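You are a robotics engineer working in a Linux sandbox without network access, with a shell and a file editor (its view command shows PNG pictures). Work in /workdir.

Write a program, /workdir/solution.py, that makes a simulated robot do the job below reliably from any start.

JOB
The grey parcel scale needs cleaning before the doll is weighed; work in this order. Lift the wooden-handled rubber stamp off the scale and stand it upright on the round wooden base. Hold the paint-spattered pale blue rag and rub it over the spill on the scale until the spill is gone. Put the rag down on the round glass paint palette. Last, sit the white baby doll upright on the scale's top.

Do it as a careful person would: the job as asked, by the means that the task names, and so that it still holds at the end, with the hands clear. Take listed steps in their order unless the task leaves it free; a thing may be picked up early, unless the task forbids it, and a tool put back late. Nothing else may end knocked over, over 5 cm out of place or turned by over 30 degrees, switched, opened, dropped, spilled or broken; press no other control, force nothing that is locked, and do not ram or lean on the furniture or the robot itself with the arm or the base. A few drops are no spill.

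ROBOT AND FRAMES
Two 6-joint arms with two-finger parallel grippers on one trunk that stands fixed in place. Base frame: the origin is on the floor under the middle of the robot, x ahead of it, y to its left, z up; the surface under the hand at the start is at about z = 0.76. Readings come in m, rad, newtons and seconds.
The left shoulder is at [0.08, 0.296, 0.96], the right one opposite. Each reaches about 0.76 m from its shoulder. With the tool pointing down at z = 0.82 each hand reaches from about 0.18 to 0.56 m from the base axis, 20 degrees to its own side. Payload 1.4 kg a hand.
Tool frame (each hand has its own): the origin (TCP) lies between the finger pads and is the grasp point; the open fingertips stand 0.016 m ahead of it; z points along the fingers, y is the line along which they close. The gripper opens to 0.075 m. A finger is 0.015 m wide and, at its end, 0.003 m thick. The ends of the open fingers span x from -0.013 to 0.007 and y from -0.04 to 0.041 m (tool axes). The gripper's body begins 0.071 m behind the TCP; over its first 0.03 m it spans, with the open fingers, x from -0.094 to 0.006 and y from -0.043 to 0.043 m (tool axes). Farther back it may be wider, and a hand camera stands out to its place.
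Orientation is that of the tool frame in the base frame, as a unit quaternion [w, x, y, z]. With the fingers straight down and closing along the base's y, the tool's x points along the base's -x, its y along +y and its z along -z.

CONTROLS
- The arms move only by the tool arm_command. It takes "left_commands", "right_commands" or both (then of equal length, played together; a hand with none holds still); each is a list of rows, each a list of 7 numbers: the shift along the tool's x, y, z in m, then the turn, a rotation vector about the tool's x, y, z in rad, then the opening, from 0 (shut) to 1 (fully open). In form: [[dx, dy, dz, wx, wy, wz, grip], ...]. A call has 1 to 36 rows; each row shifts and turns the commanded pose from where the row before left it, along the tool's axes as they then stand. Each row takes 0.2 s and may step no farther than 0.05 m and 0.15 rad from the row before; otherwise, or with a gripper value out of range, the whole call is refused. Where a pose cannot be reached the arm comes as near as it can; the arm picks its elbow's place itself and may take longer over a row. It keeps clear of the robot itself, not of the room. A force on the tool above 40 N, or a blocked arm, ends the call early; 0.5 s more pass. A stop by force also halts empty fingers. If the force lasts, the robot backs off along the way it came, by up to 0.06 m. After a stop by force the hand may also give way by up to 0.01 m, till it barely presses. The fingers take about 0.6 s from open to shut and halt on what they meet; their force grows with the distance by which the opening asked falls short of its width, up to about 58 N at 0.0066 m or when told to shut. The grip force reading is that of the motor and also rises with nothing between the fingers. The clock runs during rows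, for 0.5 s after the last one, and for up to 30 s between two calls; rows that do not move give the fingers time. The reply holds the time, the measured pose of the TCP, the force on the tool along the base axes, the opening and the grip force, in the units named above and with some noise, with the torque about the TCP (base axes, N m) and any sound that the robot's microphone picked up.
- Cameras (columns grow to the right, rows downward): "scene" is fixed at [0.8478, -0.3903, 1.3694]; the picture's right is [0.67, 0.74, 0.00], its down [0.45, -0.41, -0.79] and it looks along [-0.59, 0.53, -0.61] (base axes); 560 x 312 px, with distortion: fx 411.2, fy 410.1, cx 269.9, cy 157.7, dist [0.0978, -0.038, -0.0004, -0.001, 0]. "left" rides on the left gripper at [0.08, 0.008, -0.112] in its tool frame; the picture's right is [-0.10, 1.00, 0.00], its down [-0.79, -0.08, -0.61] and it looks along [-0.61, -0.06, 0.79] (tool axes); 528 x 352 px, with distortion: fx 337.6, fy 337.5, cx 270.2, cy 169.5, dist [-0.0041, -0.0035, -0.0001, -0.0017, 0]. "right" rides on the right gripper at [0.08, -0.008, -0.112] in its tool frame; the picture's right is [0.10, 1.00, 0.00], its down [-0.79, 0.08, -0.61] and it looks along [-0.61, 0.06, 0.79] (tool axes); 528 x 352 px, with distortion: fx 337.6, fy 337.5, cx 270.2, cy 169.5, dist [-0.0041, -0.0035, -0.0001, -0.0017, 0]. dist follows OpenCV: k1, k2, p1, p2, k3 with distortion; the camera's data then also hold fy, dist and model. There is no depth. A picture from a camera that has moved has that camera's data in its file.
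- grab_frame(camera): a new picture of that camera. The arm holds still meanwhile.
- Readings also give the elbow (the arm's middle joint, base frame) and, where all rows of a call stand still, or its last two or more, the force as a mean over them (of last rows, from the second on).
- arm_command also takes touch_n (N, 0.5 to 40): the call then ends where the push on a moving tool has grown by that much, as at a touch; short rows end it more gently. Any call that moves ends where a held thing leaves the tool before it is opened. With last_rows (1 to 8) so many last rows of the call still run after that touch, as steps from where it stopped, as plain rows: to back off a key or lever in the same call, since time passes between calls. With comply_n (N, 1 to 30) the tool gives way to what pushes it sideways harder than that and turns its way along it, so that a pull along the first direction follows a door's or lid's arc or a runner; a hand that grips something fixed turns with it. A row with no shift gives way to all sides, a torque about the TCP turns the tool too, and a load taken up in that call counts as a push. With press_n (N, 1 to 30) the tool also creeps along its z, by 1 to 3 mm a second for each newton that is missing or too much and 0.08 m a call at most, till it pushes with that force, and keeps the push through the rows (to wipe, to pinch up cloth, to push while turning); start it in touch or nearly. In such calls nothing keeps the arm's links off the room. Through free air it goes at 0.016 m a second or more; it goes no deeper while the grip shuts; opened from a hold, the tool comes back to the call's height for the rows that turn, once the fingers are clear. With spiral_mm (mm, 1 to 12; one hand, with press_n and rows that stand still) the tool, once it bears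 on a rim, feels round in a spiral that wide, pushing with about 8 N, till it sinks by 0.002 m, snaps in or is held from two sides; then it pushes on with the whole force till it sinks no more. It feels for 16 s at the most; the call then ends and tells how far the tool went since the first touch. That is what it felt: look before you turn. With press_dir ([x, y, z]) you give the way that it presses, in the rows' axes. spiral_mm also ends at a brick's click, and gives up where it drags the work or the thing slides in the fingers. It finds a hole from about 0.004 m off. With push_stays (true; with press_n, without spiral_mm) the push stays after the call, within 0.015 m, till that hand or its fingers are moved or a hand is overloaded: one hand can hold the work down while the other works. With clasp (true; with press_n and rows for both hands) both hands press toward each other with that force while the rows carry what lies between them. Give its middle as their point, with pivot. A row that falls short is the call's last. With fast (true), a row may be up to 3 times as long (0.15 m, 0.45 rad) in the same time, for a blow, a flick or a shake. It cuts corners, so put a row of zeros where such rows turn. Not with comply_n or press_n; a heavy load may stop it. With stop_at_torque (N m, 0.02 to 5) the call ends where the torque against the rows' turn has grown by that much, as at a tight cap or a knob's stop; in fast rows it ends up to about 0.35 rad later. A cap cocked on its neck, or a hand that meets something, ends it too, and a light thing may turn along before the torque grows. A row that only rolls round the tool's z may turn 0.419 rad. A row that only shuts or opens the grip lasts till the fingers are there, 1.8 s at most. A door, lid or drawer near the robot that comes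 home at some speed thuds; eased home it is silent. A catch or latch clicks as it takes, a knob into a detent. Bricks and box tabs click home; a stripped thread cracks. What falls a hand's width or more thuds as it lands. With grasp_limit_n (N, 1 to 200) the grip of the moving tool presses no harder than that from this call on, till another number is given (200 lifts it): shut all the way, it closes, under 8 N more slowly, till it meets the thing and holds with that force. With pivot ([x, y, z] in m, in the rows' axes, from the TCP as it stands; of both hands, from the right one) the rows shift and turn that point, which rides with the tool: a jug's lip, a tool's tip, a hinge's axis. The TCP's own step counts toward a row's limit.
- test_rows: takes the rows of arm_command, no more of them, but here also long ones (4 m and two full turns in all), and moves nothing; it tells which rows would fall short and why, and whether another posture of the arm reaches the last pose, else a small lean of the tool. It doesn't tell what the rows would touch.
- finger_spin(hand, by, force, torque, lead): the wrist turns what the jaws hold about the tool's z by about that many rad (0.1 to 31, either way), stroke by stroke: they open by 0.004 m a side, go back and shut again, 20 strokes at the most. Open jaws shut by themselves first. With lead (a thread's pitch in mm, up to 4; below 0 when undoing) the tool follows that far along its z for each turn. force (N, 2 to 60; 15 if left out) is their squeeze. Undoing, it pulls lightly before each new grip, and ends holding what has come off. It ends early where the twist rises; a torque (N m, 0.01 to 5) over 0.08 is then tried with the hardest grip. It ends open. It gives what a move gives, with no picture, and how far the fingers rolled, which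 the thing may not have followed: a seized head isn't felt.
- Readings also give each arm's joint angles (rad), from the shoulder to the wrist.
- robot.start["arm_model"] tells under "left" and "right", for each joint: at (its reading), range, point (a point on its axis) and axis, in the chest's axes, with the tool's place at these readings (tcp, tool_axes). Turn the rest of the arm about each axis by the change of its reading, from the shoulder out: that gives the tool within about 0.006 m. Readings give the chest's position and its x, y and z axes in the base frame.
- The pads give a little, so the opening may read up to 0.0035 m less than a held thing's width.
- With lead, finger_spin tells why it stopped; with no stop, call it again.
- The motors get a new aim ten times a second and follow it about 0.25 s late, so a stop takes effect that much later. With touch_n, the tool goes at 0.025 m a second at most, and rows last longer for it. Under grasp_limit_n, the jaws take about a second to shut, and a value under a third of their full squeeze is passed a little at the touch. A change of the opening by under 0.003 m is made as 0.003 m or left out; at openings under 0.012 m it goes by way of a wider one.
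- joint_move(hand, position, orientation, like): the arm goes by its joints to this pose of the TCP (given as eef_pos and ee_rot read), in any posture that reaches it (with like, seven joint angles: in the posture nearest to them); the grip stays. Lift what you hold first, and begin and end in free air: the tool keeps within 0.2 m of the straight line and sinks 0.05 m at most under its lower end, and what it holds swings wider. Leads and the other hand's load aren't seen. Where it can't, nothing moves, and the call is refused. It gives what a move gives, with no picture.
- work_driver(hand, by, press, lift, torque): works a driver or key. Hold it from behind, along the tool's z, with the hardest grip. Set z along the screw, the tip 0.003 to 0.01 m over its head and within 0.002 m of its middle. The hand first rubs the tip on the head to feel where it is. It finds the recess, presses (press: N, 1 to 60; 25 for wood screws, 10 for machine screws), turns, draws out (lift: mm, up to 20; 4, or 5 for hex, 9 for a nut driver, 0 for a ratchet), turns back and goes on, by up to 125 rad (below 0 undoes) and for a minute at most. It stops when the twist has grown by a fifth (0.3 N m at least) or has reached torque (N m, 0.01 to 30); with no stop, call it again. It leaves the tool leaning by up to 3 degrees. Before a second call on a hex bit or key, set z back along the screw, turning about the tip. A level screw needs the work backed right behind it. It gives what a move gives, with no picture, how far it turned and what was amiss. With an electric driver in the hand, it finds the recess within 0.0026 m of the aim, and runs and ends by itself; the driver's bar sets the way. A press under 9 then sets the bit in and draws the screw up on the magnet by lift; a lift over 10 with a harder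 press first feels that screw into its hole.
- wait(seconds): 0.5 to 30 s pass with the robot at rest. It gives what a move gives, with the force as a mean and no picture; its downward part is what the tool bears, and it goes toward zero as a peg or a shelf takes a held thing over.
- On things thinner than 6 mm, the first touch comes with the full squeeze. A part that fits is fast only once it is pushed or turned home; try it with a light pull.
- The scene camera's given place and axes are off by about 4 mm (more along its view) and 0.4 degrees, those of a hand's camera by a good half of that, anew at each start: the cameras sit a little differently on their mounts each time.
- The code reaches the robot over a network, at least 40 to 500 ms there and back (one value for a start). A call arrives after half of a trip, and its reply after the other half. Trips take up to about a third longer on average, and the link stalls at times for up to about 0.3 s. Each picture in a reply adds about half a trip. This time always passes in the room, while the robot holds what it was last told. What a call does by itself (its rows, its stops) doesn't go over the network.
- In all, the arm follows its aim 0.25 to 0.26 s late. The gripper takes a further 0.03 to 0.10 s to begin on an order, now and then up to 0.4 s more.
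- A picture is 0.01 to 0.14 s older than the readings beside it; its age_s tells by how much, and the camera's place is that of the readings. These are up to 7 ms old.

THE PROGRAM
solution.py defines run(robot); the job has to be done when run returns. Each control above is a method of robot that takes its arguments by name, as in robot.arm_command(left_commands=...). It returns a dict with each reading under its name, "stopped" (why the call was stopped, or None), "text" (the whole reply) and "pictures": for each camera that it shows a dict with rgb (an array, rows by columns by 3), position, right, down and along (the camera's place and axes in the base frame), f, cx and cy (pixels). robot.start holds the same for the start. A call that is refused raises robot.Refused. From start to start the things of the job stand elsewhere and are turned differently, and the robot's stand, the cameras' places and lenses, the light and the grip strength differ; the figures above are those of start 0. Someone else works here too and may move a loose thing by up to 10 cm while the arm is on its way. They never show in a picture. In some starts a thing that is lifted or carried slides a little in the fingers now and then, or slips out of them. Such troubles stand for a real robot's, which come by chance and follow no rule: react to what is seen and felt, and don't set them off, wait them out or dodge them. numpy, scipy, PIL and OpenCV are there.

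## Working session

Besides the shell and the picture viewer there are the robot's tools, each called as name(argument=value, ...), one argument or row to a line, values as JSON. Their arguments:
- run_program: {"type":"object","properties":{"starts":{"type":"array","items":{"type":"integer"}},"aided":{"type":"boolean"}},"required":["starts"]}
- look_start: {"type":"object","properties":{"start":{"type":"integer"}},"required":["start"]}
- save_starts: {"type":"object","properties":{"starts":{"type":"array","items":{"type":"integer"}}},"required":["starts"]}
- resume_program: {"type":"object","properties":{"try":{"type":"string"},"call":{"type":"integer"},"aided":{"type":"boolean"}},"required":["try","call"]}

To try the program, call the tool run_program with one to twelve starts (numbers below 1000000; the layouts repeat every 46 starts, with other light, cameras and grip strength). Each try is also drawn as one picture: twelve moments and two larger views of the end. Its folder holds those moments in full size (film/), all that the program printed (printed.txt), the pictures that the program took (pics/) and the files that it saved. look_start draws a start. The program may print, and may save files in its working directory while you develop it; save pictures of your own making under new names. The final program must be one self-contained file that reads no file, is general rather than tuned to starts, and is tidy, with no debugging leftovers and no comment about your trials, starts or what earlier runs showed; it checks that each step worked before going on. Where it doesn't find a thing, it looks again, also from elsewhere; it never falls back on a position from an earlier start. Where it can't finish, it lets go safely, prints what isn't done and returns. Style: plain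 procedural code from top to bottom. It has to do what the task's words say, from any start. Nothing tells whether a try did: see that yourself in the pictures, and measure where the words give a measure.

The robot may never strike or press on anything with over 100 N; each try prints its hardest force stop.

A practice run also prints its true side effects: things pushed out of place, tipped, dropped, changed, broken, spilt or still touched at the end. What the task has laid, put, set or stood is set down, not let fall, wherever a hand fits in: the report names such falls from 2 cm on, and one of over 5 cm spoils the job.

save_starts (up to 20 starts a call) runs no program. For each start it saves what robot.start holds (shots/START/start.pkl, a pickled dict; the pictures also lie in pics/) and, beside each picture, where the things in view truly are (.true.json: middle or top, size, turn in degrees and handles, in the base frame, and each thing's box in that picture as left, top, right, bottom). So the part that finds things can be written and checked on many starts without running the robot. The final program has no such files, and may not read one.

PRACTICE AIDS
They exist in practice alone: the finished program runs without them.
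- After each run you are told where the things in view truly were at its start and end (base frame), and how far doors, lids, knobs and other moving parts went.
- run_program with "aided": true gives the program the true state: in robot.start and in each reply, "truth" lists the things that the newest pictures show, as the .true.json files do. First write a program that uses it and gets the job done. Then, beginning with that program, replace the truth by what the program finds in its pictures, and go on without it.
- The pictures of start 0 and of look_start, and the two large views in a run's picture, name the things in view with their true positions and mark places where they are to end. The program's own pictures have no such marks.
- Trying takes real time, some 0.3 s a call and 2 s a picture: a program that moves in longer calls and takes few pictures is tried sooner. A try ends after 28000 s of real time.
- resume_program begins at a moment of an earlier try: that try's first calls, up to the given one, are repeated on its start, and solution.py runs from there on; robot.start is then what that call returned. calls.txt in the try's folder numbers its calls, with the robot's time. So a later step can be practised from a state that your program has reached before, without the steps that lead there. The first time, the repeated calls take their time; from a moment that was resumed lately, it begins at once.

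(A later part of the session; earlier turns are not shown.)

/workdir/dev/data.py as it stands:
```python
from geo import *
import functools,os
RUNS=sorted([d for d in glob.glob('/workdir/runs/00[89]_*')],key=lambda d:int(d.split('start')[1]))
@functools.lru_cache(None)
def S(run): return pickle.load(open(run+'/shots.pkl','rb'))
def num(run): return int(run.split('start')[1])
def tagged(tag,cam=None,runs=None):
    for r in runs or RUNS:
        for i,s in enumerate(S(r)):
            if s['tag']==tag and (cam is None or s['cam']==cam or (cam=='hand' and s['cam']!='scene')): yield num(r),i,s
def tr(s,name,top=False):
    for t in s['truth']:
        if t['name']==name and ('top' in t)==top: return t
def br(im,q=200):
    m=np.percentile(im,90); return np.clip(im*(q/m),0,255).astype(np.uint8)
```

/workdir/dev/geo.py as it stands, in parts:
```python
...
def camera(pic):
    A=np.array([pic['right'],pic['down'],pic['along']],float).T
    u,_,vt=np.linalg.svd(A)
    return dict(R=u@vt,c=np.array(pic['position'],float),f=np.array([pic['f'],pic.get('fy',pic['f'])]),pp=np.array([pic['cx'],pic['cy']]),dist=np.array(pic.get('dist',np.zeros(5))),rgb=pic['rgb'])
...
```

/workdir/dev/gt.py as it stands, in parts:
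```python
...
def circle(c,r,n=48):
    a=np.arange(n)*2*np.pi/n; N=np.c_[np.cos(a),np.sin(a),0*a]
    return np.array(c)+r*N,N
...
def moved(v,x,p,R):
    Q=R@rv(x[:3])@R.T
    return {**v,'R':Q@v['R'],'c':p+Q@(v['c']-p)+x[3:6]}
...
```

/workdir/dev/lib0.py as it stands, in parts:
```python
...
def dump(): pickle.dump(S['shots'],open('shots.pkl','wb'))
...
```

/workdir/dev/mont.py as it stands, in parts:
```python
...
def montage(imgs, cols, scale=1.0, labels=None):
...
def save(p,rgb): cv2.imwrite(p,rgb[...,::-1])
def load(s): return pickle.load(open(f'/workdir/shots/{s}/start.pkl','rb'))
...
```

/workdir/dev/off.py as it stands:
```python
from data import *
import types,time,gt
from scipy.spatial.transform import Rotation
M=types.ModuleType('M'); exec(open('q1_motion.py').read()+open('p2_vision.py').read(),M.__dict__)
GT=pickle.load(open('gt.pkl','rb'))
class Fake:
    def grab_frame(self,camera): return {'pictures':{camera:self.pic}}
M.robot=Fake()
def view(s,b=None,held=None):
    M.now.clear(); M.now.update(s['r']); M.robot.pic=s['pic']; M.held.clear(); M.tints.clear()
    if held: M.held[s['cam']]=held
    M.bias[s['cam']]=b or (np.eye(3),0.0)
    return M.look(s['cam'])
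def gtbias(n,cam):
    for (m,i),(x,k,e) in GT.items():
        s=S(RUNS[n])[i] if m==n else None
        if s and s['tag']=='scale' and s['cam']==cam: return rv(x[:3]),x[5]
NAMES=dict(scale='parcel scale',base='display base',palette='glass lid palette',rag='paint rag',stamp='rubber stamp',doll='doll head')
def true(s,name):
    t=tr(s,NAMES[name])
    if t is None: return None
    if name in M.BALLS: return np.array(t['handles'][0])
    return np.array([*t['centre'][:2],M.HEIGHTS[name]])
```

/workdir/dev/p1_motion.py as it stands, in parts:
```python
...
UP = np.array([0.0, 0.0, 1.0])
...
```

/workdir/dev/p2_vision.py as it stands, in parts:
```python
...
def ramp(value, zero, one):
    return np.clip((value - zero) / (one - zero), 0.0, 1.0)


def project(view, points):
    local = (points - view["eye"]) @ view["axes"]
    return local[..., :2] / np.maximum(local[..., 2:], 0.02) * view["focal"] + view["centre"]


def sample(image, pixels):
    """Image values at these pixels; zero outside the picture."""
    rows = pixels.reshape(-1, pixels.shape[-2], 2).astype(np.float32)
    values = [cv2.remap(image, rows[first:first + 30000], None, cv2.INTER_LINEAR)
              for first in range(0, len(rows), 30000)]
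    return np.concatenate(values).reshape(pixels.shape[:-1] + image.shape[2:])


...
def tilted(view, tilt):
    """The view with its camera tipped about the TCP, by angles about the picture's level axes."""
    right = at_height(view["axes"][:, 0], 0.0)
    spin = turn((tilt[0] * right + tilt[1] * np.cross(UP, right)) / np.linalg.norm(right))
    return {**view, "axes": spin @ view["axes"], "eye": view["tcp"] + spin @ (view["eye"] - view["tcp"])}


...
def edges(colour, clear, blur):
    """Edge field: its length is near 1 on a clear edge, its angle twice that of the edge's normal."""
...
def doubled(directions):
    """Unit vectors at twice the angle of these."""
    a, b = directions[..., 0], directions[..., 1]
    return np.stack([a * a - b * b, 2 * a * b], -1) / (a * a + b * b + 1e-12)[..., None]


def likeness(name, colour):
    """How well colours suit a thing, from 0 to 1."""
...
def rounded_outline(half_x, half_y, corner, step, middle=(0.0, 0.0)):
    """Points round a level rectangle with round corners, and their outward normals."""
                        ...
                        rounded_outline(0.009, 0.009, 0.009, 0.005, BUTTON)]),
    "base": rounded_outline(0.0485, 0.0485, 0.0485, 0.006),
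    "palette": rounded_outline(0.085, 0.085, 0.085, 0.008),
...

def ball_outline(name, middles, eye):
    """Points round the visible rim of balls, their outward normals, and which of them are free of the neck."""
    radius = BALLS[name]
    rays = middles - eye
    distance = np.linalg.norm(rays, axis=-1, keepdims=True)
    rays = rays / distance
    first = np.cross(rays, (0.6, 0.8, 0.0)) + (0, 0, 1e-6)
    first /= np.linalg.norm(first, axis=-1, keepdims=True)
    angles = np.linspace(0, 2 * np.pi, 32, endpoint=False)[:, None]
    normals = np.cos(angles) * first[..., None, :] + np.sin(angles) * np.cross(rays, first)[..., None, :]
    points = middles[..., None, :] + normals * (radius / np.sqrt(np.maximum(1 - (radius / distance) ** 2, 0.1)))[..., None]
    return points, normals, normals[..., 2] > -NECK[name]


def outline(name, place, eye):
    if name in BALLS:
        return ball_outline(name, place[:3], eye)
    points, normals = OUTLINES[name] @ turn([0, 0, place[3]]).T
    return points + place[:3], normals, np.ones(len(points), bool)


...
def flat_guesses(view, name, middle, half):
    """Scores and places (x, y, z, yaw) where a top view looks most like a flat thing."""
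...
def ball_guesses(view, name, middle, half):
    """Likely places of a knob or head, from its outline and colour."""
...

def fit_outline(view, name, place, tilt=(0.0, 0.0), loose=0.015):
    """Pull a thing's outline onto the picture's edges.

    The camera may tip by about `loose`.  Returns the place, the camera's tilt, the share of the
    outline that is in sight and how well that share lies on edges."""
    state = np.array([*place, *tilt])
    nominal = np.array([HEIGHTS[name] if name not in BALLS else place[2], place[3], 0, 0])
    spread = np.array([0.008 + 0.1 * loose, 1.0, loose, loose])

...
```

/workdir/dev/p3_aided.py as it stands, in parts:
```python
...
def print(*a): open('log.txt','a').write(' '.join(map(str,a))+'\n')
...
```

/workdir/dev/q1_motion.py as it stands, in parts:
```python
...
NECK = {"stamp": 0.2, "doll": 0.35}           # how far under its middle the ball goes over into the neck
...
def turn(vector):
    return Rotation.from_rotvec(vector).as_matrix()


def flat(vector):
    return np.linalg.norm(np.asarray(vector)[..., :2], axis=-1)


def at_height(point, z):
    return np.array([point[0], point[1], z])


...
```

```bash
cd /workdir/dev; cat > t_cal.py <<'E'
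from off import *
B={}
for cam in ('right','left'):
  for n,i,s in tagged('scale',cam):
    t0=time.time(); v=view(s); T=true(s,'scale'); c=[]
    for a in np.radians([-6,-3,0,3,6]):
            c+=[(sc,p,(a,0)) for sc,p in M.flat_guesses(M.tilted(v,(a,0)),'scale',T,0.15)]
    c.sort(key=lambda x:-x[0]); t1=time.time()
    R=[M.fit_outline(v,'scale',p,t,0.08) for sc,p,t in c[:5]]; p,t,seen,q=max(R,key=lambda r:r[3])
    p,t,seen,q=M.fit_outline(v,'scale',p,t,0.08)
    x=GT[n,i][0]; P,A=tcp(s['r'],cam); g=gt.moved(camera(s['pic']),x,P,A); w=M.tilted(v,t)
    e=np.degrees(np.cross(g['R'].T@[0,0,1],w['axes'].T@[0,0,1]))
    spin=rv([0,0,-p[3]])@w['axes']@v['axes'].T
    B[n,cam]=(A.T@spin@A,0.778-p[2])
    if q<0.44 or abs(e).max()>2.2: print(cam[0],n,'sc %.2f'%c[0][0],np.degrees(c[0][2]),'tilt',np.degrees(t).round(1),'err',e.round(1)[:2],'yaw %.1f seen %.2f'%((np.degrees(p[3])+180)%360-180,seen),np.round([r[3] for r in R],2),q)
pickle.dump(B,open('bias.pkl','wb'))
print({k:np.degrees(Rotation.from_matrix(b[0]).as_rotvec()).round().tolist()+[round(b[1]*1e3)] for k,b in B.items()})
E
cat > t_det.py <<'E'
from off import *
import sys
from multiprocessing import Pool
cv2.setNumThreads(1)
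B=pickle.load(open('bias.pkl','rb'))
name=sys.argv[1]; tags=sys.argv[2].split(',')
HELD={'stamp lifted':'stamp','stamp over':'stamp','doll lifted':'doll','doll over':'doll','rag up':'rag','over palette':'rag'}
def job(a):
    n,i,s=a; T=true(s,name)
    if T is None: return None
    v=view(s,B.get((n,s['cam'])),HELD.get(s['tag']) if s['cam']!='scene' else None)
    close=name in M.BALLS and s['tag'].split()[-1] in('far','near','at','left') and name in s['tag']
    mid=T+[0.011,0.007,0] if close else np.array([0.42,0.05,T[2]]); half=0.13 if close else 0.42
    if name=='stamp' and not close: mid,half=T+[0.011,0.007,0],0.2
    t0=time.time()
    g=sorted((M.ball_guesses if name in M.BALLS else M.flat_guesses)(v,name,mid,half),key=lambda x:-x[0])
    keep=[]
    for sc,p in g:
        if all(M.flat(p-k[1])>0.015 for k in keep): keep.append((sc,p))
    out=[(sc,)+M.fit_outline(v,name,p) for sc,p in keep[:3]]
    P,_,free=M.outline(name,np.r_[T,0],v['eye']); vis=(M.sample(v['clear'],M.project(v,P))>0.9)[free].mean()
    return n,i,s['cam'],vis,T,out,time.time()-t0
for tag in tags:
    with Pool(2) as p: R=[r for r in p.map(job,list(tagged(tag.split(':')[0],tag.split(':')[1] if ':' in tag else None))) if r]
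    good=[];bad=[];miss=[];err=[]
    for n,i,cam,vis,T,out,dt in R:
        ok=[o for o in out if M.flat(o[1][:3]-T)<0.035]; no=[o for o in out if M.flat(o[1][:3]-T)>=0.035]
        if vis>0.45:
            if ok: o=max(ok,key=lambda o:o[0]); good.append((round(o[0],2),round(o[4],2),f'{n}/{i}')); err.append(o[1][:3]-T)
            else: miss.append(f'{n}/{i}')
        bad+=[(round(o[0],2),round(o[4],2),f'{n}/{i}') for o in no if o[3]>0.35]
    f=lambda L:' '.join(f'{a:.2f},{b:.2f}({c})' for a,b,c in L)
    print(f'== {name} {tag} n={len(good)} miss {miss} t={np.mean([r[-1] for r in R]):.1f}', 'err mean',(1e3*np.mean(err,0)).round() if err else '','sd',(1e3*np.std(err,0)).round() if err else '','median %.2f,%.2f'%tuple(np.median([g[:2] for g in good],0)) if good else '')
    print('   low  ',f(sorted(good,key=lambda g:g[0]+g[1])[:4])); print('   false',f(sorted(bad,key=lambda g:-g[0]-g[1])[:4]))
E
time python t_cal.py; for a in "base start,base,survey,scale,stamp_over:hand,stamp_left" "palette start,survey:left,rag,rag_up,over_palette,rag_down" "rag start,rag,rag_near,scale:left,survey:left" "scale start,spill,wiped:right,doll_over:hand,rag_up,doll_far"; do set -- $a; python t_det.py $1 "${2//_/ }"; done
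```

```text
r 9 sc 0.41 [0. 0.] tilt [ 0.4 -1.2] err [ 2.3 -0.2] yaw 3.4 seen 0.70 [0.48 0.28 0.32 0.16 0.11] 0.4861459104192578
l 1 sc 0.35 [-3.  0.] tilt [ 1.2 -1.8] err [-2.3 -0.5] yaw -4.0 seen 0.68 [0.44 0.45 0.45 0.44 0.44] 0.4447908541505742
{(0, 'right'): [1.0, 1.0, -3.0, -1], (1, 'right'): [1.0, 1.0, 1.0, -4], (2, 'right'): [0.0, 0.0, 5.0, 2], (3, 'right'): [-0.0, -1.0, -2.0, 1], (4, 'right'): [1.0, 1.0, 1.0, -1], (5, 'right'): [-1.0, -4.0, 3.0, 7], (6, 'right'): [0.0, -2.0, 5.0, -1], (7, 'right'): [-1.0, 5.0, 3.0, 1], (8, 'right'): [1.0, -1.0, -2.0, 0], (9, 'right'): [-1.0, 0.0, 3.0, -8], (10, 'right'): [1.0, 1.0, 6.0, -4], (11, 'right'): [-1.0, -6.0, 2.0, -2], (12, 'right'): [1.0, 0.0, 0.0, -5], (13, 'right'): [1.0, 2.0, -1.0, 2], (14, 'right'): [2.0, 0.0, -3.0, 0], (15, 'right'): [4.0, -6.0, -2.0, -1], (16, 'right'): [3.0, -4.0, 3.0, -3], (17, 'right'): [-1.0, 2.0, 1.0, 5], (0, 'left'): [-2.0, -1.0, -1.0, 7], (1, 'left'): [-2.0, 1.0, -4.0, 7], (2, 'left'): [1.0, -0.0, 2.0, 4], (3, 'left'): [-2.0, -4.0, 3.0, 4], (4, 'left'): [2.0, 1.0, -2.0, -2], (5, 'left'): [2.0, 1.0, 3.0, 5], (6, 'left'): [-1.0, 1.0, 2.0, -2], (7, 'left'): [-0.0, -1.0, 0.0, 1], (8, 'left'): [-1.0, 2.0, 2.0, 6], (9, 'left'): [0.0, 3.0, 1.0, 4], (10, 'left'): [2.0, 4.0, 7.0, 5], (11, 'left'): [-3.0, 2.0, 2.0, 0], (12, 'left'): [-2.0, 1.0, -8.0, 4], (13, 'left'): [-2.0, 1.0, 4.0, 5], (14, 'left'): [1.0, 2.0, -2.0, 4], (15, 'left'): [-1.0, 4.0, -2.0, 1], (16, 'left'): [-0.0, 0.0, 1.0, 6], (17, 'left'): [1.0, 1.0, -2.0, 0]}
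== base start n=6 miss ['1/0', '4/0', '5/0', '6/0', '8/0', '11/0', '13/0', '14/0', '15/0', '16/0', '17/0'] t=0.2 err mean [12.  7.  9.] sd [17. 19.  7.] median 0.78,0.56
   low   0.79,0.43(2/0) 0.70,0.56(0/0) 0.82,0.46(7/0) 0.75,0.56(9/0)
   false 0.93,0.60(11/0) 0.88,0.60(1/0) 0.83,0.61(16/0) 0.82,0.59(15/0)
== base base n=18 miss [] t=0.2 err mean [-10. -10.   6.] sd [5. 7. 2.] median 0.79,0.60
   low   0.71,0.55(9/7) 0.72,0.54(2/7) 0.73,0.56(5/7) 0.75,0.56(15/7)
   false 0.51,0.30(15/7) 0.58,0.19(5/7) 0.53,0.12(9/7) 0.44,0.18(4/7)
== base survey n=23 miss ['1/1', '2/4', '5/1', '5/4', '7/2', '9/2', '9/4', '15/1', '15/2'] t=0.2 err mean [-15.  -9.   5.] sd [11. 14.  4.] median 0.57,0.51
   low   0.12,0.09(10/1) 0.16,0.18(0/1) 0.23,0.15(12/2) 0.20,0.30(14/2)
   false 0.81,0.51(2/4) 0.74,0.52(14/2) 0.75,0.49(5/4) 0.70,0.54(5/2)
== base scale n=10 miss ['2/6', '3/6', '9/3', '14/6', '15/3', '15/6'] t=0.2 err mean [-16.   7.   6.] sd [7. 8. 1.] median 0.75,0.53
   low   0.43,0.50(5/3) 0.62,0.40(13/6) 0.45,0.58(4/3) 0.73,0.33(5/6)
   false 0.81,0.55(3/6) 0.81,0.52(2/6) 0.63,0.25(12/3) 0.58,0.27(16/6)
== base stamp over:hand n=0 miss [] t=0.2 err mean  sd  
   low   
   false 0.18,0.50(14/13) 0.16,0.51(12/13) 0.10,0.45(9/13) 0.16,0.38(13/13)
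== base stamp left n=16 miss [] t=0.2 err mean [-3. -3.  2.] sd [3. 5. 3.] median 0.44,0.47
   low   0.24,0.10(16/16) 0.36,0.17(9/16) 0.39,0.31(7/16) 0.38,0.36(12/16)
   false 0.26,0.29(13/16) 0.31,0.23(16/16) 0.20,0.33(3/16) 0.23,0.26(14/16)
== palette start n=10 miss ['0/0', '2/0', '3/0', '5/0', '7/0', '9/0', '10/0', '13/0'] t=0.2 err mean [1. 5. 0.] sd [16.  7.  0.] median 0.81,0.41
   low   0.47,0.24(11/0) 0.75,0.27(15/0) 0.66,0.39(14/0) 0.81,0.31(6/0)
   false 0.92,0.43(13/0) 0.83,0.49(2/0) 0.86,0.39(3/0) 0.81,0.41(0/0)
== palette survey:left n=11 miss [] t=0.2 err mean [-15.  -4.  -0.] sd [3. 4. 0.] median 0.47,0.40
   low   0.47,0.29(16/4) 0.39,0.45(9/5) 0.45,0.39(6/5) 0.47,0.38(4/5)
   false 0.23,0.33(1/5) 0.39,0.16(7/5) 0.27,0.26(11/5) 0.31,0.22(12/5)
== palette rag n=17 miss [] t=0.2 err mean [-17.   2.  -1.] sd [4. 3. 1.] median 0.66,0.29
   low   0.43,0.19(1/19) 0.61,0.18(14/19) 0.50,0.30(16/19) 0.52,0.35(12/19)
   false 0.38,0.13(4/19) 0.36,0.12(12/19) 0.37,0.11(5/19) 0.38,0.10(8/19)
== palette rag up n=2 miss [] t=0.2 err mean [-19.   4.  -0.] sd [0. 1. 0.] median 0.43,0.39
   low   0.40,0.41(15/22) 0.46,0.37(1/22)
   false 0.23,0.18(2/22) 0.23,0.17(5/22) 0.23,0.14(4/22) 0.23,0.13(9/22)
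== palette over palette n=0 miss [] t=0.2 err mean  sd  
   low   
   false 0.45,0.15(8/25) 0.37,0.17(4/25) 0.32,0.21(5/25) 0.36,0.16(6/25)
== palette rag down n=18 miss [] t=0.2 err mean [-9.  4. -0.] sd [4. 4. 1.] median 0.45,0.14
   low   0.35,0.11(3/26) 0.40,0.12(13/26) 0.45,0.08(4/26) 0.45,0.09(8/26)
   false 0.33,0.14(9/26) 0.20,0.25(3/26) 0.27,0.12(7/26) 0.19,0.18(13/26)
== rag start n=18 miss [] t=0.3 err mean [ 0. -1. -0.] sd [6. 6. 2.] median 0.70,0.34
   low   0.29,0.16(11/0) 0.48,0.23(14/0) 0.51,0.26(17/0) 0.66,0.34(2/0)
   false 0.44,0.41(0/0) 0.44,0.39(6/0) 0.39,0.39(10/0) 0.41,0.36(5/0)
== rag rag n=18 miss [] t=0.3 err mean [-2.  3.  3.] sd [4. 5. 3.] median 0.45,0.28
   low   0.39,0.21(13/19) 0.40,0.20(6/19) 0.38,0.23(0/19) 0.40,0.21(10/19)
   false 0.31,0.50(11/19) 0.31,0.47(3/19) 0.25,0.49(13/19) 0.35,0.32(9/19)
== rag rag near n=2 miss [] t=0.3 err mean [-4.  8.  1.] sd [2. 2. 2.] median 0.37,0.36
   low   0.38,0.34(16/20) 0.36,0.38(1/20)
   false 0.24,0.34(2/20) 0.26,0.31(5/20) 0.26,0.30(4/20) 0.24,0.31(7/20)
== rag scale:left n=0 miss [] t=0.3 err mean  sd  
   low   
   false 0.33,0.29(5/6) 0.29,0.31(10/6) 0.33,0.26(0/6) 0.34,0.24(3/6)
== rag survey:left n=19 miss [] t=0.4 err mean [1. 3. 4.] sd [6. 7. 6.] median 0.39,0.34
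   low   0.36,0.18(13/4) 0.38,0.20(17/4) 0.38,0.21(14/4) 0.39,0.26(11/4)
   false 0.57,0.30(9/4) 0.36,0.39(4/5) 0.26,0.47(11/4) 0.34,0.36(8/5)
== scale start n=16 miss ['11/0', '17/0'] t=0.9 err mean [ 5.  1. -3.] sd [8. 4. 4.] median 0.74,0.41
   low   0.42,0.25(14/0) 0.60,0.34(16/0) 0.62,0.40(1/0) 0.71,0.39(10/0)
   false 0.56,0.30(7/0) 0.50,0.28(9/0) 0.52,0.22(17/0) 0.47,0.22(0/0)
== scale spill n=18 miss [] t=0.9 err mean [ 3. -4.  1.] sd [ 7. 10.  1.] median 0.50,0.54
   low   0.41,0.55(5/17) 0.43,0.54(14/17) 0.41,0.57(11/17) 0.46,0.53(3/17)
   false 0.35,0.32(15/17) 0.30,0.31(9/17) 0.29,0.29(8/17) 0.34,0.22(13/17)
== scale wiped:right n=18 miss [] t=0.9 err mean [ 4. -4.  0.] sd [ 7. 10.  1.] median 0.44,0.54
   low   0.39,0.54(5/24) 0.38,0.55(6/24) 0.40,0.54(14/24) 0.41,0.54(0/24)
   false 0.29,0.29(15/24) 0.27,0.27(9/24) 0.29,0.25(2/24) 0.26,0.28(13/24)
== scale doll over:hand n=0 miss [] t=0.9 err mean  sd  
   low   
   false 0.18,0.30(4/33) 0.16,0.31(8/33) 0.16,0.30(12/33) 0.16,0.21(10/33)
== scale rag up n=0 miss [] t=0.9 err mean  sd  
   low   
   false 0.34,0.35(8/22) 0.34,0.33(9/22) 0.30,0.35(11/22) 0.26,0.36(5/22)
== scale doll far n=10 miss ['15/28', '16/28', '16/34'] t=0.9 err mean [ 6. -5. -2.] sd [4. 7. 4.] median 0.44,0.45
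   low   0.33,0.31(0/28) 0.33,0.35(16/31) 0.30,0.45(5/28) 0.42,0.39(1/28)
   false 0.36,0.33(16/28) 0.37,0.32(15/28) 0.27,0.34(16/34) 0.33,0.27(16/34)
real	1m13.007s
user	1m10.792s
sys	0m1.720s
```

```bash
cd /workdir/dev; python - <<'E'
s=open('p2_vision.py').read()
def sub(a,b,new):
    global s
    i=s.index(a); j=s.index(b,i) if b else len(s); s=s[:i]+new+s[j:]
s=s.replace('''    return points + place[:3], normals, np.ones(len(points), bool)
''','''    if name == "base" and eye is not None:      # on the near side, the outline is that of its foot
        points = points - np.outer(1 + normals @ at_height(eye - place[:3], 0) / flat(eye - place[:3]), 0.006 * UP)
    return points + place[:3], normals, np.ones(len(points), bool)
''').replace('rounded_outline(0.0485, 0.0485, 0.0485, 0.006)','rounded_outline(0.049, 0.049, 0.049, 0.006)')
sub('def fit_outline(',None,'''def fit_outline(view, name, place, tilt=(0.0, 0.0), loose=0.002):
    """Pull a thing's outline onto the picture's edges, while the camera may tip by about `loose`.

    Returns the place, the camera's tilt, the share of the outline that is in sight, and how well
    that share lies on edges and encloses the right colours."""
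    state = np.array([*place, *tilt])
    usual = np.array([place[2] if name in BALLS else HEIGHTS[name], place[3], 0, 0])
    spread = np.array([0.005 + 0.2 * loose, 1.0, loose, loose])

    def rim(state):
        camera = tilted(view, state[4:])
        points, normals, free = outline(name, state[:4], camera["eye"])
        along = np.cross(normals, points - camera["eye"] if name in BALLS else UP)
        pixels = project(camera, points)
        tangents = project(camera, points + 1e-3 * along) - pixels
        return pixels, tangents[:, ::-1] * (1, -1) / (flat(tangents)[:, None] + 1e-12), free

    smooth = cv2.GaussianBlur(view["colour"], (0, 0), 0.8)
    span = 0.25 * BALLS.get(name, 0.028) * view["focal"][0] / np.linalg.norm(place[:3] - view["eye"])
    steps = np.linspace(-1, 1, 41)
    for reach in (span, 0.6 * span, 0.35 * span, 0.25 * span):
        pixels, normals, free = rim(state)
        lines = pixels[:, None] + max(reach, 2.0) * steps[:, None] * normals[:, None]
        change = sample(smooth, lines + normals[:, None]) - sample(smooth, lines - normals[:, None])
        pull = np.linalg.norm(change, axis=-1) * (1 - 0.5 * steps ** 2)
        targets = lines[np.arange(len(lines)), pull.argmax(1)]
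        weights = ramp(pull.max(1), 0.0, 0.06) * free * (sample(view["clear"], lines).min(1) > 0.9)
        weights *= np.sqrt(TRUST[name] / len(weights))

        def misses(state):
            off = ((rim(state)[0] - targets) * normals).sum(1) / (0.4 + 0.08 * span)
            return np.append(weights * off / (1 + off ** 2) ** 0.25, (state[2:] - usual) / spread)

        state = least_squares(misses, state, x_scale=0.01, max_nfev=10).x
    pixels, normals, free = rim(state)
    seen = free & (sample(view["clear"], pixels) > 0.9)
    evidence = (sample(edges(view["colour"], view["clear"], max(1.0, span / 5)), pixels) * doubled(normals)).sum(-1)
    middle = project(tilted(view, state[4:]), state[:3])
    within = middle + np.multiply.outer((0.3, 0.6, 0.85), pixels[free] - middle)
    clear = sample(view["clear"], within)
    filling = (likeness(name, sample(view["colour"], within)) * clear).sum() / (clear.sum() + 1)
    return state[:4], state[4:], seen.sum() / free.sum(), evidence[seen].sum() / (seen.sum() + 2) * filling
''')
s=s.replace('''def ball_outline(''','''TRUST = {"scale": 60, "base": 8, "palette": 8, "rag": 2, "stamp": 12, "doll": 5}


def ball_outline(''',1)
open('p2_vision.py','w').write(s)
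E
python t_cal.py | grep -v '^{'; for a in "base start,base,scale,stamp_left" "palette start,rag,rag_down" "stamp start,scale,stamp_far,stamp_near,stamp_at,stamp_left" "doll start,survey:right,doll_far,doll_near,doll_at,doll_left,spill"; do set -- $a; python t_det.py $1 "${2//_/ }"; done
```

```text
r 0 sc 0.49 [0. 0.] tilt [1.4 1.1] err [1.1 0.1] yaw -2.8 seen 0.84 [0.33 0.33 0.26 0.33 0.22] 0.3310426890513861
r 1 sc 0.35 [3. 0.] tilt [0.6 1.1] err [0.7 1.2] yaw 0.9 seen 0.57 [0.36 0.36 0.27 0.12 0.15] 0.35186952849015773
r 2 sc 0.53 [0. 0.] tilt [0.4 0. ] err [1.8 0.1] yaw 4.9 seen 0.75 [0.4  0.29 0.28 0.35 0.25] 0.39832097392798543
r 3 sc 0.46 [-3.  0.] tilt [-0.9  0.1] err [-0.7 -0.1] yaw -2.4 seen 0.81 [0.37 0.37 0.24 0.28 0.37] 0.37330092872122106
r 4 sc 0.49 [3. 0.] tilt [1.1 1. ] err [1.1 0.6] yaw 0.7 seen 0.83 [0.33 0.33 0.33 0.23 0.32] 0.32882864092030245
r 5 sc 0.40 [-6.  0.] tilt [-3.6 -0.6] err [0.7 0. ] yaw 2.5 seen 0.85 [0.22 0.21 0.14 0.15 0.07] 0.2157155828465356
r 6 sc 0.48 [-3.  0.] tilt [-2.   0.4] err [-0.4 -0.2] yaw 5.3 seen 0.83 [0.32 0.32 0.23 0.32 0.25] 0.3228026181189524
r 7 sc 0.43 [3. 0.] tilt [ 4.2 -1.2] err [1.2 0.2] yaw 3.1 seen 0.65 [0.36 0.23 0.16 0.12 0.12] 0.37213846674727413
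r 8 sc 0.47 [-3.  0.] tilt [-1.3  1. ] err [-0.3 -0.1] yaw -1.8 seen 0.76 [0.34 0.34 0.34 0.25 0.33] 0.33887445897453217
r 9 sc 0.41 [0. 0.] tilt [ 0.4 -1.2] err [ 2.3 -0.2] yaw 3.3 seen 0.70 [0.36 0.22 0.25 0.13 0.11] 0.3658550793565021
r 10 sc 0.46 [3. 0.] tilt [1.3 1.6] err [ 1.8 -0.4] yaw 6.4 seen 0.82 [0.35 0.35 0.35 0.28 0.24] 0.3476030919904574
r 11 sc 0.46 [-6.  0.] tilt [-6.4 -0.2] err [-0.6  0.2] yaw 1.5 seen 0.68 [0.39 0.39 0.32 0.27 0.32] 0.38608048294901826
r 12 sc 0.51 [0. 0.] tilt [0.1 0.9] err [ 1.7 -0. ] yaw 0.5 seen 0.77 [0.35 0.35 0.28 0.3  0.22] 0.3531933188627206
r 13 sc 0.49 [0. 0.] tilt [1.9 0.4] err [0.2 0.2] yaw -0.9 seen 0.82 [0.4  0.4  0.25 0.27 0.4 ] 0.40030173581536604
r 14 sc 0.44 [0. 0.] tilt [0.5 1.9] err [-0.9 -0. ] yaw -3.4 seen 0.85 [0.26 0.26 0.26 0.25 0.16] 0.25705041327681977
r 15 sc 0.45 [-6.  0.] tilt [-5.1  4.5] err [-0.4  1.3] yaw -2.4 seen 0.80 [0.31 0.31 0.24 0.13 0.13] 0.30623146146550406
r 16 sc 0.42 [-3.  0.] tilt [-3.5  2.9] err [-0.5  0.3] yaw 3.5 seen 0.82 [0.31 0.32 0.23 0.27 0.21] 0.31448992725564595
r 17 sc 0.50 [0. 0.] tilt [ 1.5 -1.1] err [ 0.1 -0.1] yaw 1.2 seen 0.85 [0.31 0.31 0.31 0.31 0.22] 0.3106303419731518
l 0 sc 0.53 [-3.  0.] tilt [-0.9 -1.6] err [0.2 0.3] yaw -1.0 seen 0.81 [0.4  0.4  0.4  0.4  0.31] 0.3988731126900835
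l 1 sc 0.35 [-3.  0.] tilt [ 1.1 -2. ] err [-2.1 -0.7] yaw -4.1 seen 0.68 [0.28 0.28 0.28 0.27 0.28] 0.2748334362395101
l 2 sc 0.52 [-3.  0.] tilt [-0.6  1. ] err [-1.7  0. ] yaw 2.0 seen 0.76 [0.37 0.37 0.37 0.37 0.37] 0.3680564200413208
l 3 sc 0.53 [-6.  0.] tilt [-3.5 -2.3] err [-1.4 -0. ] yaw 3.2 seen 0.79 [0.42 0.42 0.42 0.27 0.36] 0.4177266114796485
l 4 sc 0.49 [0. 0.] tilt [1. 2.] err [0. 0.] yaw -1.6 seen 0.81 [0.34 0.34 0.27 0.31 0.28] 0.3383972700014702
l 5 sc 0.54 [-3.  0.] tilt [0.3 1.9] err [-0.8  0.7] yaw 2.5 seen 0.84 [0.38 0.38 0.39 0.33 0.34] 0.38342477089982874
l 6 sc 0.44 [3. 0.] tilt [ 0.7 -0.9] err [-0.8  0.4] yaw 2.3 seen 0.82 [0.33 0.33 0.33 0.33 0.15] 0.32926248631199195
l 7 sc 0.51 [-3.  0.] tilt [-1.4 -0.4] err [ 0.2 -0.1] yaw 0.4 seen 0.79 [0.39 0.39 0.39 0.3  0.39] 0.38693437727608154
l 8 sc 0.48 [0. 0.] tilt [ 2.4 -0.6] err [-0.6  0.1] yaw 1.8 seen 0.80 [0.35 0.35 0.27 0.34 0.21] 0.34545475239760115
l 9 sc 0.53 [0. 0.] tilt [2.3 0.7] err [-1.5  0.1] yaw 1.4 seen 0.79 [0.4  0.4  0.4  0.39 0.36] 0.3988398665549725
l 10 sc 0.44 [0. 0.] tilt [3.6 1.9] err [-0.3 -0.4] yaw 7.2 seen 0.82 [0.36 0.36 0.36 0.33 0.18] 0.36257113728863916
l 11 sc 0.50 [3. 0.] tilt [ 2.  -2.4] err [0.2 0.5] yaw 1.8 seen 0.83 [0.4  0.4  0.39 0.23 0.18] 0.39441376340690526
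l 12 sc 0.51 [0. 0.] tilt [ 0.9 -2.1] err [-1.6  0.5] yaw -8.0 seen 0.79 [0.35 0.35 0.34 0.35 0.26] 0.3454271221015908
l 13 sc 0.53 [0. 0.] tilt [ 1.2 -1.7] err [-1.4 -0.8] yaw 4.3 seen 0.82 [0.42 0.43 0.43 0.35 0.42] 0.4267871471888479
l 14 sc 0.45 [0. 0.] tilt [2.  1.1] err [0.9 0.1] yaw -1.7 seen 0.81 [0.3  0.3  0.3  0.28 0.25] 0.3003281919158236
l 15 sc 0.52 [3. 0.] tilt [ 4.2 -0.4] err [-0.1 -0.2] yaw -1.9 seen 0.79 [0.35 0.35 0.35 0.29 0.28] 0.34895224588853363
l 16 sc 0.50 [-3.  0.] tilt [ 0.2 -0.2] err [ 0.3 -0.8] yaw 1.3 seen 0.70 [0.38 0.39 0.39 0.29 0.33] 0.38394572613154226
l 17 sc 0.47 [0. 0.] tilt [0.9 1.4] err [1.  0.2] yaw -1.8 seen 0.80 [0.34 0.34 0.33 0.3  0.17] 0.33614908533609505
== base start n=16 miss ['14/0'] t=0.1 err mean [ 5. -1.  1.] sd [5. 4. 1.] median 0.82,0.38
   low   0.61,0.30(17/0) 0.76,0.32(0/0) 0.80,0.30(9/0) 0.81,0.30(5/0)
   false 0.67,0.21(12/0) 0.62,0.25(17/0) 0.61,0.23(16/0) 0.61,0.21(4/0)
== base base n=18 miss [] t=0.2 err mean [-3. -8.  1.] sd [3. 6. 1.] median 0.84,0.30
   low   0.76,0.27(5/7) 0.79,0.27(6/7) 0.75,0.34(9/7) 0.81,0.28(1/7)
   false 0.59,0.16(5/7) 0.49,0.15(9/7) 0.43,0.16(4/7) 0.49,0.09(15/7)
== base scale n=14 miss ['0/3', '14/6', '15/3', '17/6'] t=0.2 err mean [-3.  0.  1.] sd [6. 5. 1.] median 0.78,0.38
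   low   0.38,0.33(9/3) 0.45,0.29(15/6) 0.43,0.33(5/3) 0.43,0.36(4/3)
   false 0.64,0.20(12/3) 0.59,0.15(15/3) 0.59,0.13(2/3) 0.54,0.16(7/6)
== base stamp left n=16 miss [] t=0.2 err mean [-4. -4.  4.] sd [4. 6. 2.] median 0.44,0.38
   low   0.22,0.24(16/16) 0.35,0.22(9/16) 0.43,0.21(7/16) 0.45,0.23(0/16)
   false 0.29,0.09(16/16) 0.25,0.11(12/16) 0.24,0.10(14/16) 0.28,0.02(7/16)
== palette start n=18 miss [] t=0.1 err mean [ 5. -2.  0.] sd [7. 7. 1.] median 0.81,0.35
   low   0.47,0.16(11/0) 0.66,0.32(14/0) 0.75,0.27(15/0) 0.80,0.28(4/0)
   false 0.55,0.21(14/0) 0.53,0.20(16/0) 0.54,0.18(12/0) 0.52,0.18(1/0)
== palette rag n=17 miss [] t=0.2 err mean [-14.   1.  -0.] sd [5. 3. 0.] median 0.66,0.29
   low   0.45,0.13(1/19) 0.49,0.29(16/19) 0.62,0.22(14/19) 0.52,0.33(12/19)
   false 0.39,0.10(8/19) 0.36,0.12(12/19) 0.37,0.10(5/19) 0.37,0.10(7/19)
== palette rag down n=18 miss [] t=0.2 err mean [-8.  4. -0.] sd [3. 3. 0.] median 0.45,0.08
   low   0.35,0.07(3/26) 0.40,0.06(13/26) 0.38,0.09(15/26) 0.44,0.05(8/26)
   false 0.34,0.11(9/26) 0.26,0.07(7/26) 0.18,0.11(17/26) 0.20,0.09(3/26)
== stamp start n=18 miss [] t=0.3 err mean [ 3. -6.  2.] sd [9. 8. 8.] median 0.57,0.47
   low   0.35,0.30(8/0) 0.41,0.32(10/0) 0.59,0.15(17/0) 0.41,0.34(2/0)
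   false 0.44,0.40(17/0) 0.41,0.37(5/0) 0.41,0.36(9/0) 0.41,0.36(9/0)
== stamp scale n=36 miss [] t=0.3 err mean [ 7. -2. -5.] sd [7. 8. 4.] median 0.70,0.63
   low   0.29,0.59(11/3) 0.43,0.55(15/3) 0.44,0.59(8/3) 0.51,0.62(0/3)
   false 0.38,0.57(15/3) 0.47,0.44(2/6) 0.37,0.35(0/6) 0.37,0.34(4/6)
== stamp stamp far n=18 miss [] t=0.4 err mean [ 6. -0.  0.] sd [ 6. 10.  5.] median 0.69,0.62
   low   0.56,0.59(15/8) 0.65,0.57(9/8) 0.68,0.57(11/8) 0.67,0.60(5/8)
   false 0.22,0.31(10/8) 0.27,0.23(0/8) 0.26,0.20(17/8) 0.24,0.22(13/8)
== stamp stamp near n=18 miss [] t=0.4 err mean [ 5. -0.  1.] sd [ 6. 10.  4.] median 0.70,0.64
   low   0.36,0.38(9/9) 0.55,0.58(15/9) 0.60,0.58(5/9) 0.59,0.59(12/9)
   false 0.36,0.31(13/9) 0.25,0.34(10/9) 0.29,0.28(10/9) 0.29,0.25(0/9)
== stamp stamp at n=17 miss ['9/10'] t=0.5 err mean [ 3. -1.  2.] sd [ 7. 11.  4.] median 0.58,0.58
   low   0.18,0.21(15/10) 0.34,0.40(7/10) 0.34,0.40(16/10) 0.30,0.47(2/10)
   false 0.45,0.35(9/10) 0.43,0.33(9/10) 0.42,0.34(9/10) 0.31,0.31(1/10)
== stamp stamp left n=18 miss [] t=0.4 err mean [ 4. -1. -2.] sd [3. 5. 6.] median 0.62,0.60
   low   0.55,0.49(9/16) 0.60,0.50(2/16) 0.58,0.53(1/16) 0.55,0.57(16/16)
   false 0.24,0.27(9/16) 0.28,0.22(13/16) 0.26,0.20(17/16) 0.21,0.19(8/16)
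== doll start n=17 miss ['14/0'] t=0.8 err mean [ 0. -6.  0.] sd [12.  8.  8.] median 0.66,0.60
   low   0.49,0.42(17/0) 0.57,0.52(10/0) 0.58,0.53(5/0) 0.63,0.56(3/0)
   false 0.67,0.60(7/0) 0.65,0.59(6/0) 0.43,0.38(14/0) 0.42,0.38(14/0)
== doll survey:right n=16 miss ['1/2', '3/1', '3/2', '4/2', '6/2', '8/2', '14/1'] t=0.5 err mean [ 2. -2. -5.] sd [5. 7. 4.] median 0.36,0.44
   low   0.26,0.32(10/1) 0.18,0.47(0/1) 0.35,0.31(6/1) 0.33,0.37(17/2)
   false 0.36,0.33(8/2) 0.34,0.32(11/1) 0.33,0.32(11/1) 0.35,0.28(8/2)
== doll doll far n=20 miss [] t=0.5 err mean [ 6.  1. -5.] sd [ 6. 10.  5.] median 0.43,0.50
   low   0.28,0.21(15/28) 0.36,0.35(3/28) 0.35,0.37(13/28) 0.39,0.39(2/28)
   false 0.34,0.25(4/28) 0.33,0.26(4/28) 0.32,0.25(13/28) 0.28,0.28(0/28)
== doll doll near n=20 miss [] t=0.5 err mean [ 8. -1. -6.] sd [6. 9. 5.] median 0.40,0.40
   low   0.34,0.11(14/29) 0.24,0.25(15/29) 0.30,0.21(5/29) 0.28,0.33(8/29)
   false 0.29,0.27(4/29) 0.25,0.31(12/29) 0.24,0.32(16/35) 0.31,0.24(13/29)
== doll doll at n=20 miss [] t=0.5 err mean [ 7.  1. -4.] sd [4. 9. 3.] median 0.36,0.41
   low   0.26,0.22(15/30) 0.26,0.30(10/30) 0.29,0.32(3/30) 0.36,0.33(8/30)
   false 0.30,0.21(13/30) 0.27,0.23(4/30) 0.21,0.26(14/30) 0.24,0.20(17/30)
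== doll doll left n=18 miss [] t=0.5 err mean [ 8.  4. -2.] sd [ 6. 15.  4.] median 0.42,0.45
   low   0.34,0.34(2/36) 0.38,0.37(1/36) 0.40,0.36(7/36) 0.40,0.38(11/36)
   false 0.31,0.22(0/36) 0.31,0.21(3/36) 0.30,0.22(4/36) 0.29,0.20(3/36)
== doll spill n=1 miss ['15/17', '16/17'] t=0.5 err mean [ 15. -11.   4.] sd [0. 0. 0.] median 0.41,0.43
   low   0.41,0.43(5/17)
   false 0.31,0.27(5/17) 0.28,0.30(8/17) 0.25,0.29(8/17) 0.29,0.25(10/17)
```

```bash
cd /workdir/dev; sed -i 's/if q<0.44 or abs/if q<0.2 or abs/' t_cal.py; cat > v_ball.py <<'E'
from off import *
import sys
B=pickle.load(open('bias.pkl','rb')); name=sys.argv[1]; ims=[]; lab=[]
for tag in sys.argv[2].split(','):
  for n,i,s in list(tagged(tag,'hand'))[:18]:
    T=true(s,name); v=view(s,B.get((n,s['cam'])))
    g=sorted(M.ball_guesses(v,name,T,0.03),key=lambda x:-x[0]); p,t,seen,q=M.fit_outline(v,name,g[0][1])
    P,_,free=M.outline(name,p,v['eye']); uv=M.project(M.tilted(v,t),P); c=M.project(v,p[:3]); r=M.flat(uv-c).mean()
    k=75/r; A=np.array([[k,0,100-k*c[0]],[0,k,100-k*c[1]]])
    im=cv2.warpAffine(np.clip(170+v['colour'][...,:1]*170+v['colour'][...,1:2]*[90,0,-90],0,255).astype(np.uint8),A,(200,200),flags=cv2.INTER_CUBIC)
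    for u,f in zip(uv,free):
        if f: cv2.circle(im,tuple(np.round(A@[*u,1]).astype(int).tolist()),1,(255,0,0),-1)
    ims.append(im); lab.append(f'{n} {q:.2f}')
save('m1.png',montage(ims,9,1,lab))
E
python v_ball.py doll "doll far,doll near,doll at"
```

```text
(no output)
```

View /workdir/dev/m1.png

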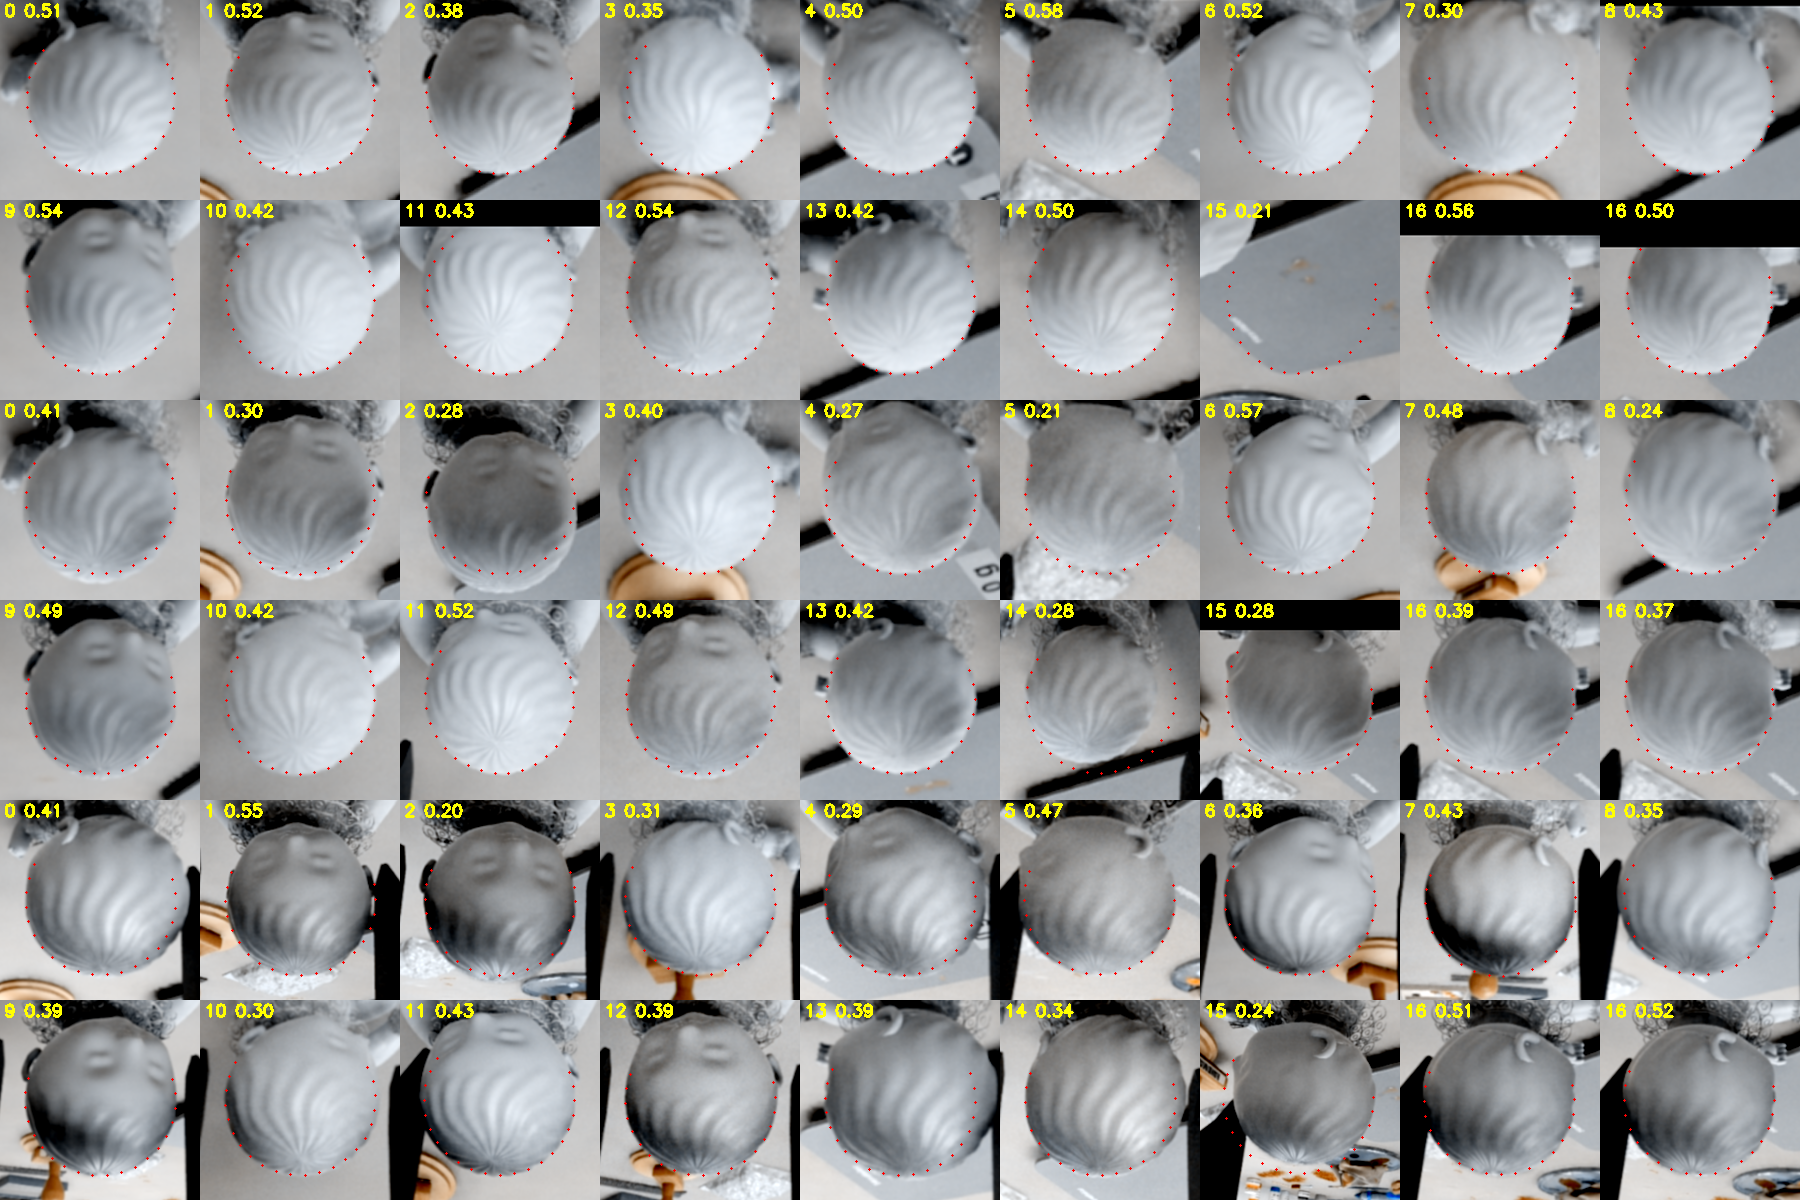

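```bash
cd /workdir/dev; python - <<'E'
s=open('p2_vision.py').read()
def sub(a,b,new):
    global s
    i=s.index(a); j=s.index(b,i) if b else len(s); s=s[:i]+new+s[j:]
sub('def ball_outline(','def outline(','''def ball_outline(name, middles, eye, yaw=None):
    """Points round the visible rim of knobs or heads, their outward normals, and which are free of the neck."""
    rays = middles - eye
    distance = np.linalg.norm(rays, axis=-1, keepdims=True)
    first = np.cross(rays, UP) + (1e-6, 0, 0)
    first /= np.linalg.norm(first, axis=-1, keepdims=True)
    angles = np.linspace(0, 2 * np.pi, 40, endpoint=False)[:, None]
    normals = np.cos(angles) * first[..., None, :] + np.sin(angles) * np.cross(rays / distance, first)[..., None, :]
    long, wide, high = OVALS[name]
    shape = np.diag([long * wide, long * wide, high ** 2]) if yaw is None else (
        turn([0, 0, yaw]) @ np.diag([long ** 2, wide ** 2, high ** 2]) @ turn([0, 0, -yaw]))
    reach = normals @ shape / np.sqrt((normals @ shape * normals).sum(-1, keepdims=True))
    nearness = 1 / np.sqrt(np.maximum(1 - (high / distance) ** 2, 0.1))
    return middles[..., None, :] + reach * nearness[..., None], normals, normals[..., 2] > -NECK[name]


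''')
s=s.replace("return ball_outline(name, place[:3], eye)","return ball_outline(name, place[:3], eye, place[3])")
s=s.replace('TRUST = {','OVALS = {"stamp": (0.0155, 0.0155, 0.0155), "doll": (0.031, 0.0275, 0.030)}\nTRUST = {')
open('p2_vision.py','w').write(s)
E
cat > t_size.py <<'E'
from off import *
def gview(n,i,s):
    x=GT[n,i][0]; v=view(s); P,A=tcp(s['r'],s['cam']); Q=A@rv(x[:3])@A.T
    v.update(axes=Q@v['axes'],eye=P+Q@(v['eye']-P)+x[3:],tcp=P+x[3:]); return v
if __name__=='__main__':
  for name,tags in (('stamp',('scale','stamp far')),('doll',('doll far',))):
    for tag in tags:
      E=[]
      for n,i,s in tagged(tag,'hand'):
        if GT[n,i][1]<35 or GT[n,i][2]>0.5: continue
        v=gview(n,i,s); T=true(s,name); yaw=np.radians(tr(s,'baby doll')['yaw']) if name=='doll' else 0
        M.TRUST[name]=300
        for dy in ((0,np.pi/2) if name=='doll' else (0,)):
            p,t,seen,q=M.fit_outline(v,name,np.r_[M.ball_guesses(v,name,T,0.008)[3][1][:2],T[2],yaw+dy])
            ray=(T-v['eye']); d=np.linalg.norm(ray); ray/=d; e=p[:3]-T; side=np.cross(ray,[0,0,1]); side/=np.linalg.norm(side)
            row=[100*e@ray/d,1e3*e@side,1e3*e@np.cross(side,ray)]
            if dy==0: E.append(row)
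            if name=='doll': print(n,round(np.degrees(yaw)),'fit yaw-true',round((np.degrees(p[3]-yaw)+90)%180-90),np.round(row,1),'q %.2f'%q,end=' | ' if dy==0 else '\n')
      print(name,tag,len(E),'dist%,side,up: med',np.median(E,0).round(1),'sd',np.std(E,0).round(1))
E
python t_size.py
```

```text
stamp scale 24 dist%,side,up: med [1.9 0.  1.6] sd [0.6 1.9 1. ]
stamp stamp far 6 dist%,side,up: med [-3.4 -0.8  0.5] sd [3.3 3.3 1. ]
3 2 fit yaw-true 17 [1.9 5.7 9.3] q 0.36 | 3 2 fit yaw-true 21 [2.1 5.5 9.3] q 0.36
11 130 fit yaw-true 53 [ 3.3 -2.9  5.9] q 0.45 | 11 130 fit yaw-true 55 [ 4.  -2.8  6.3] q 0.48
16 36 fit yaw-true 8 [-1.6 -6.5 -1.7] q 0.50 | 16 36 fit yaw-true -77 [ 7.7 -7.   1.5] q 0.52
doll doll far 3 dist%,side,up: med [ 1.9 -2.9  5.9] sd [2.1 5.1 4.6]
```

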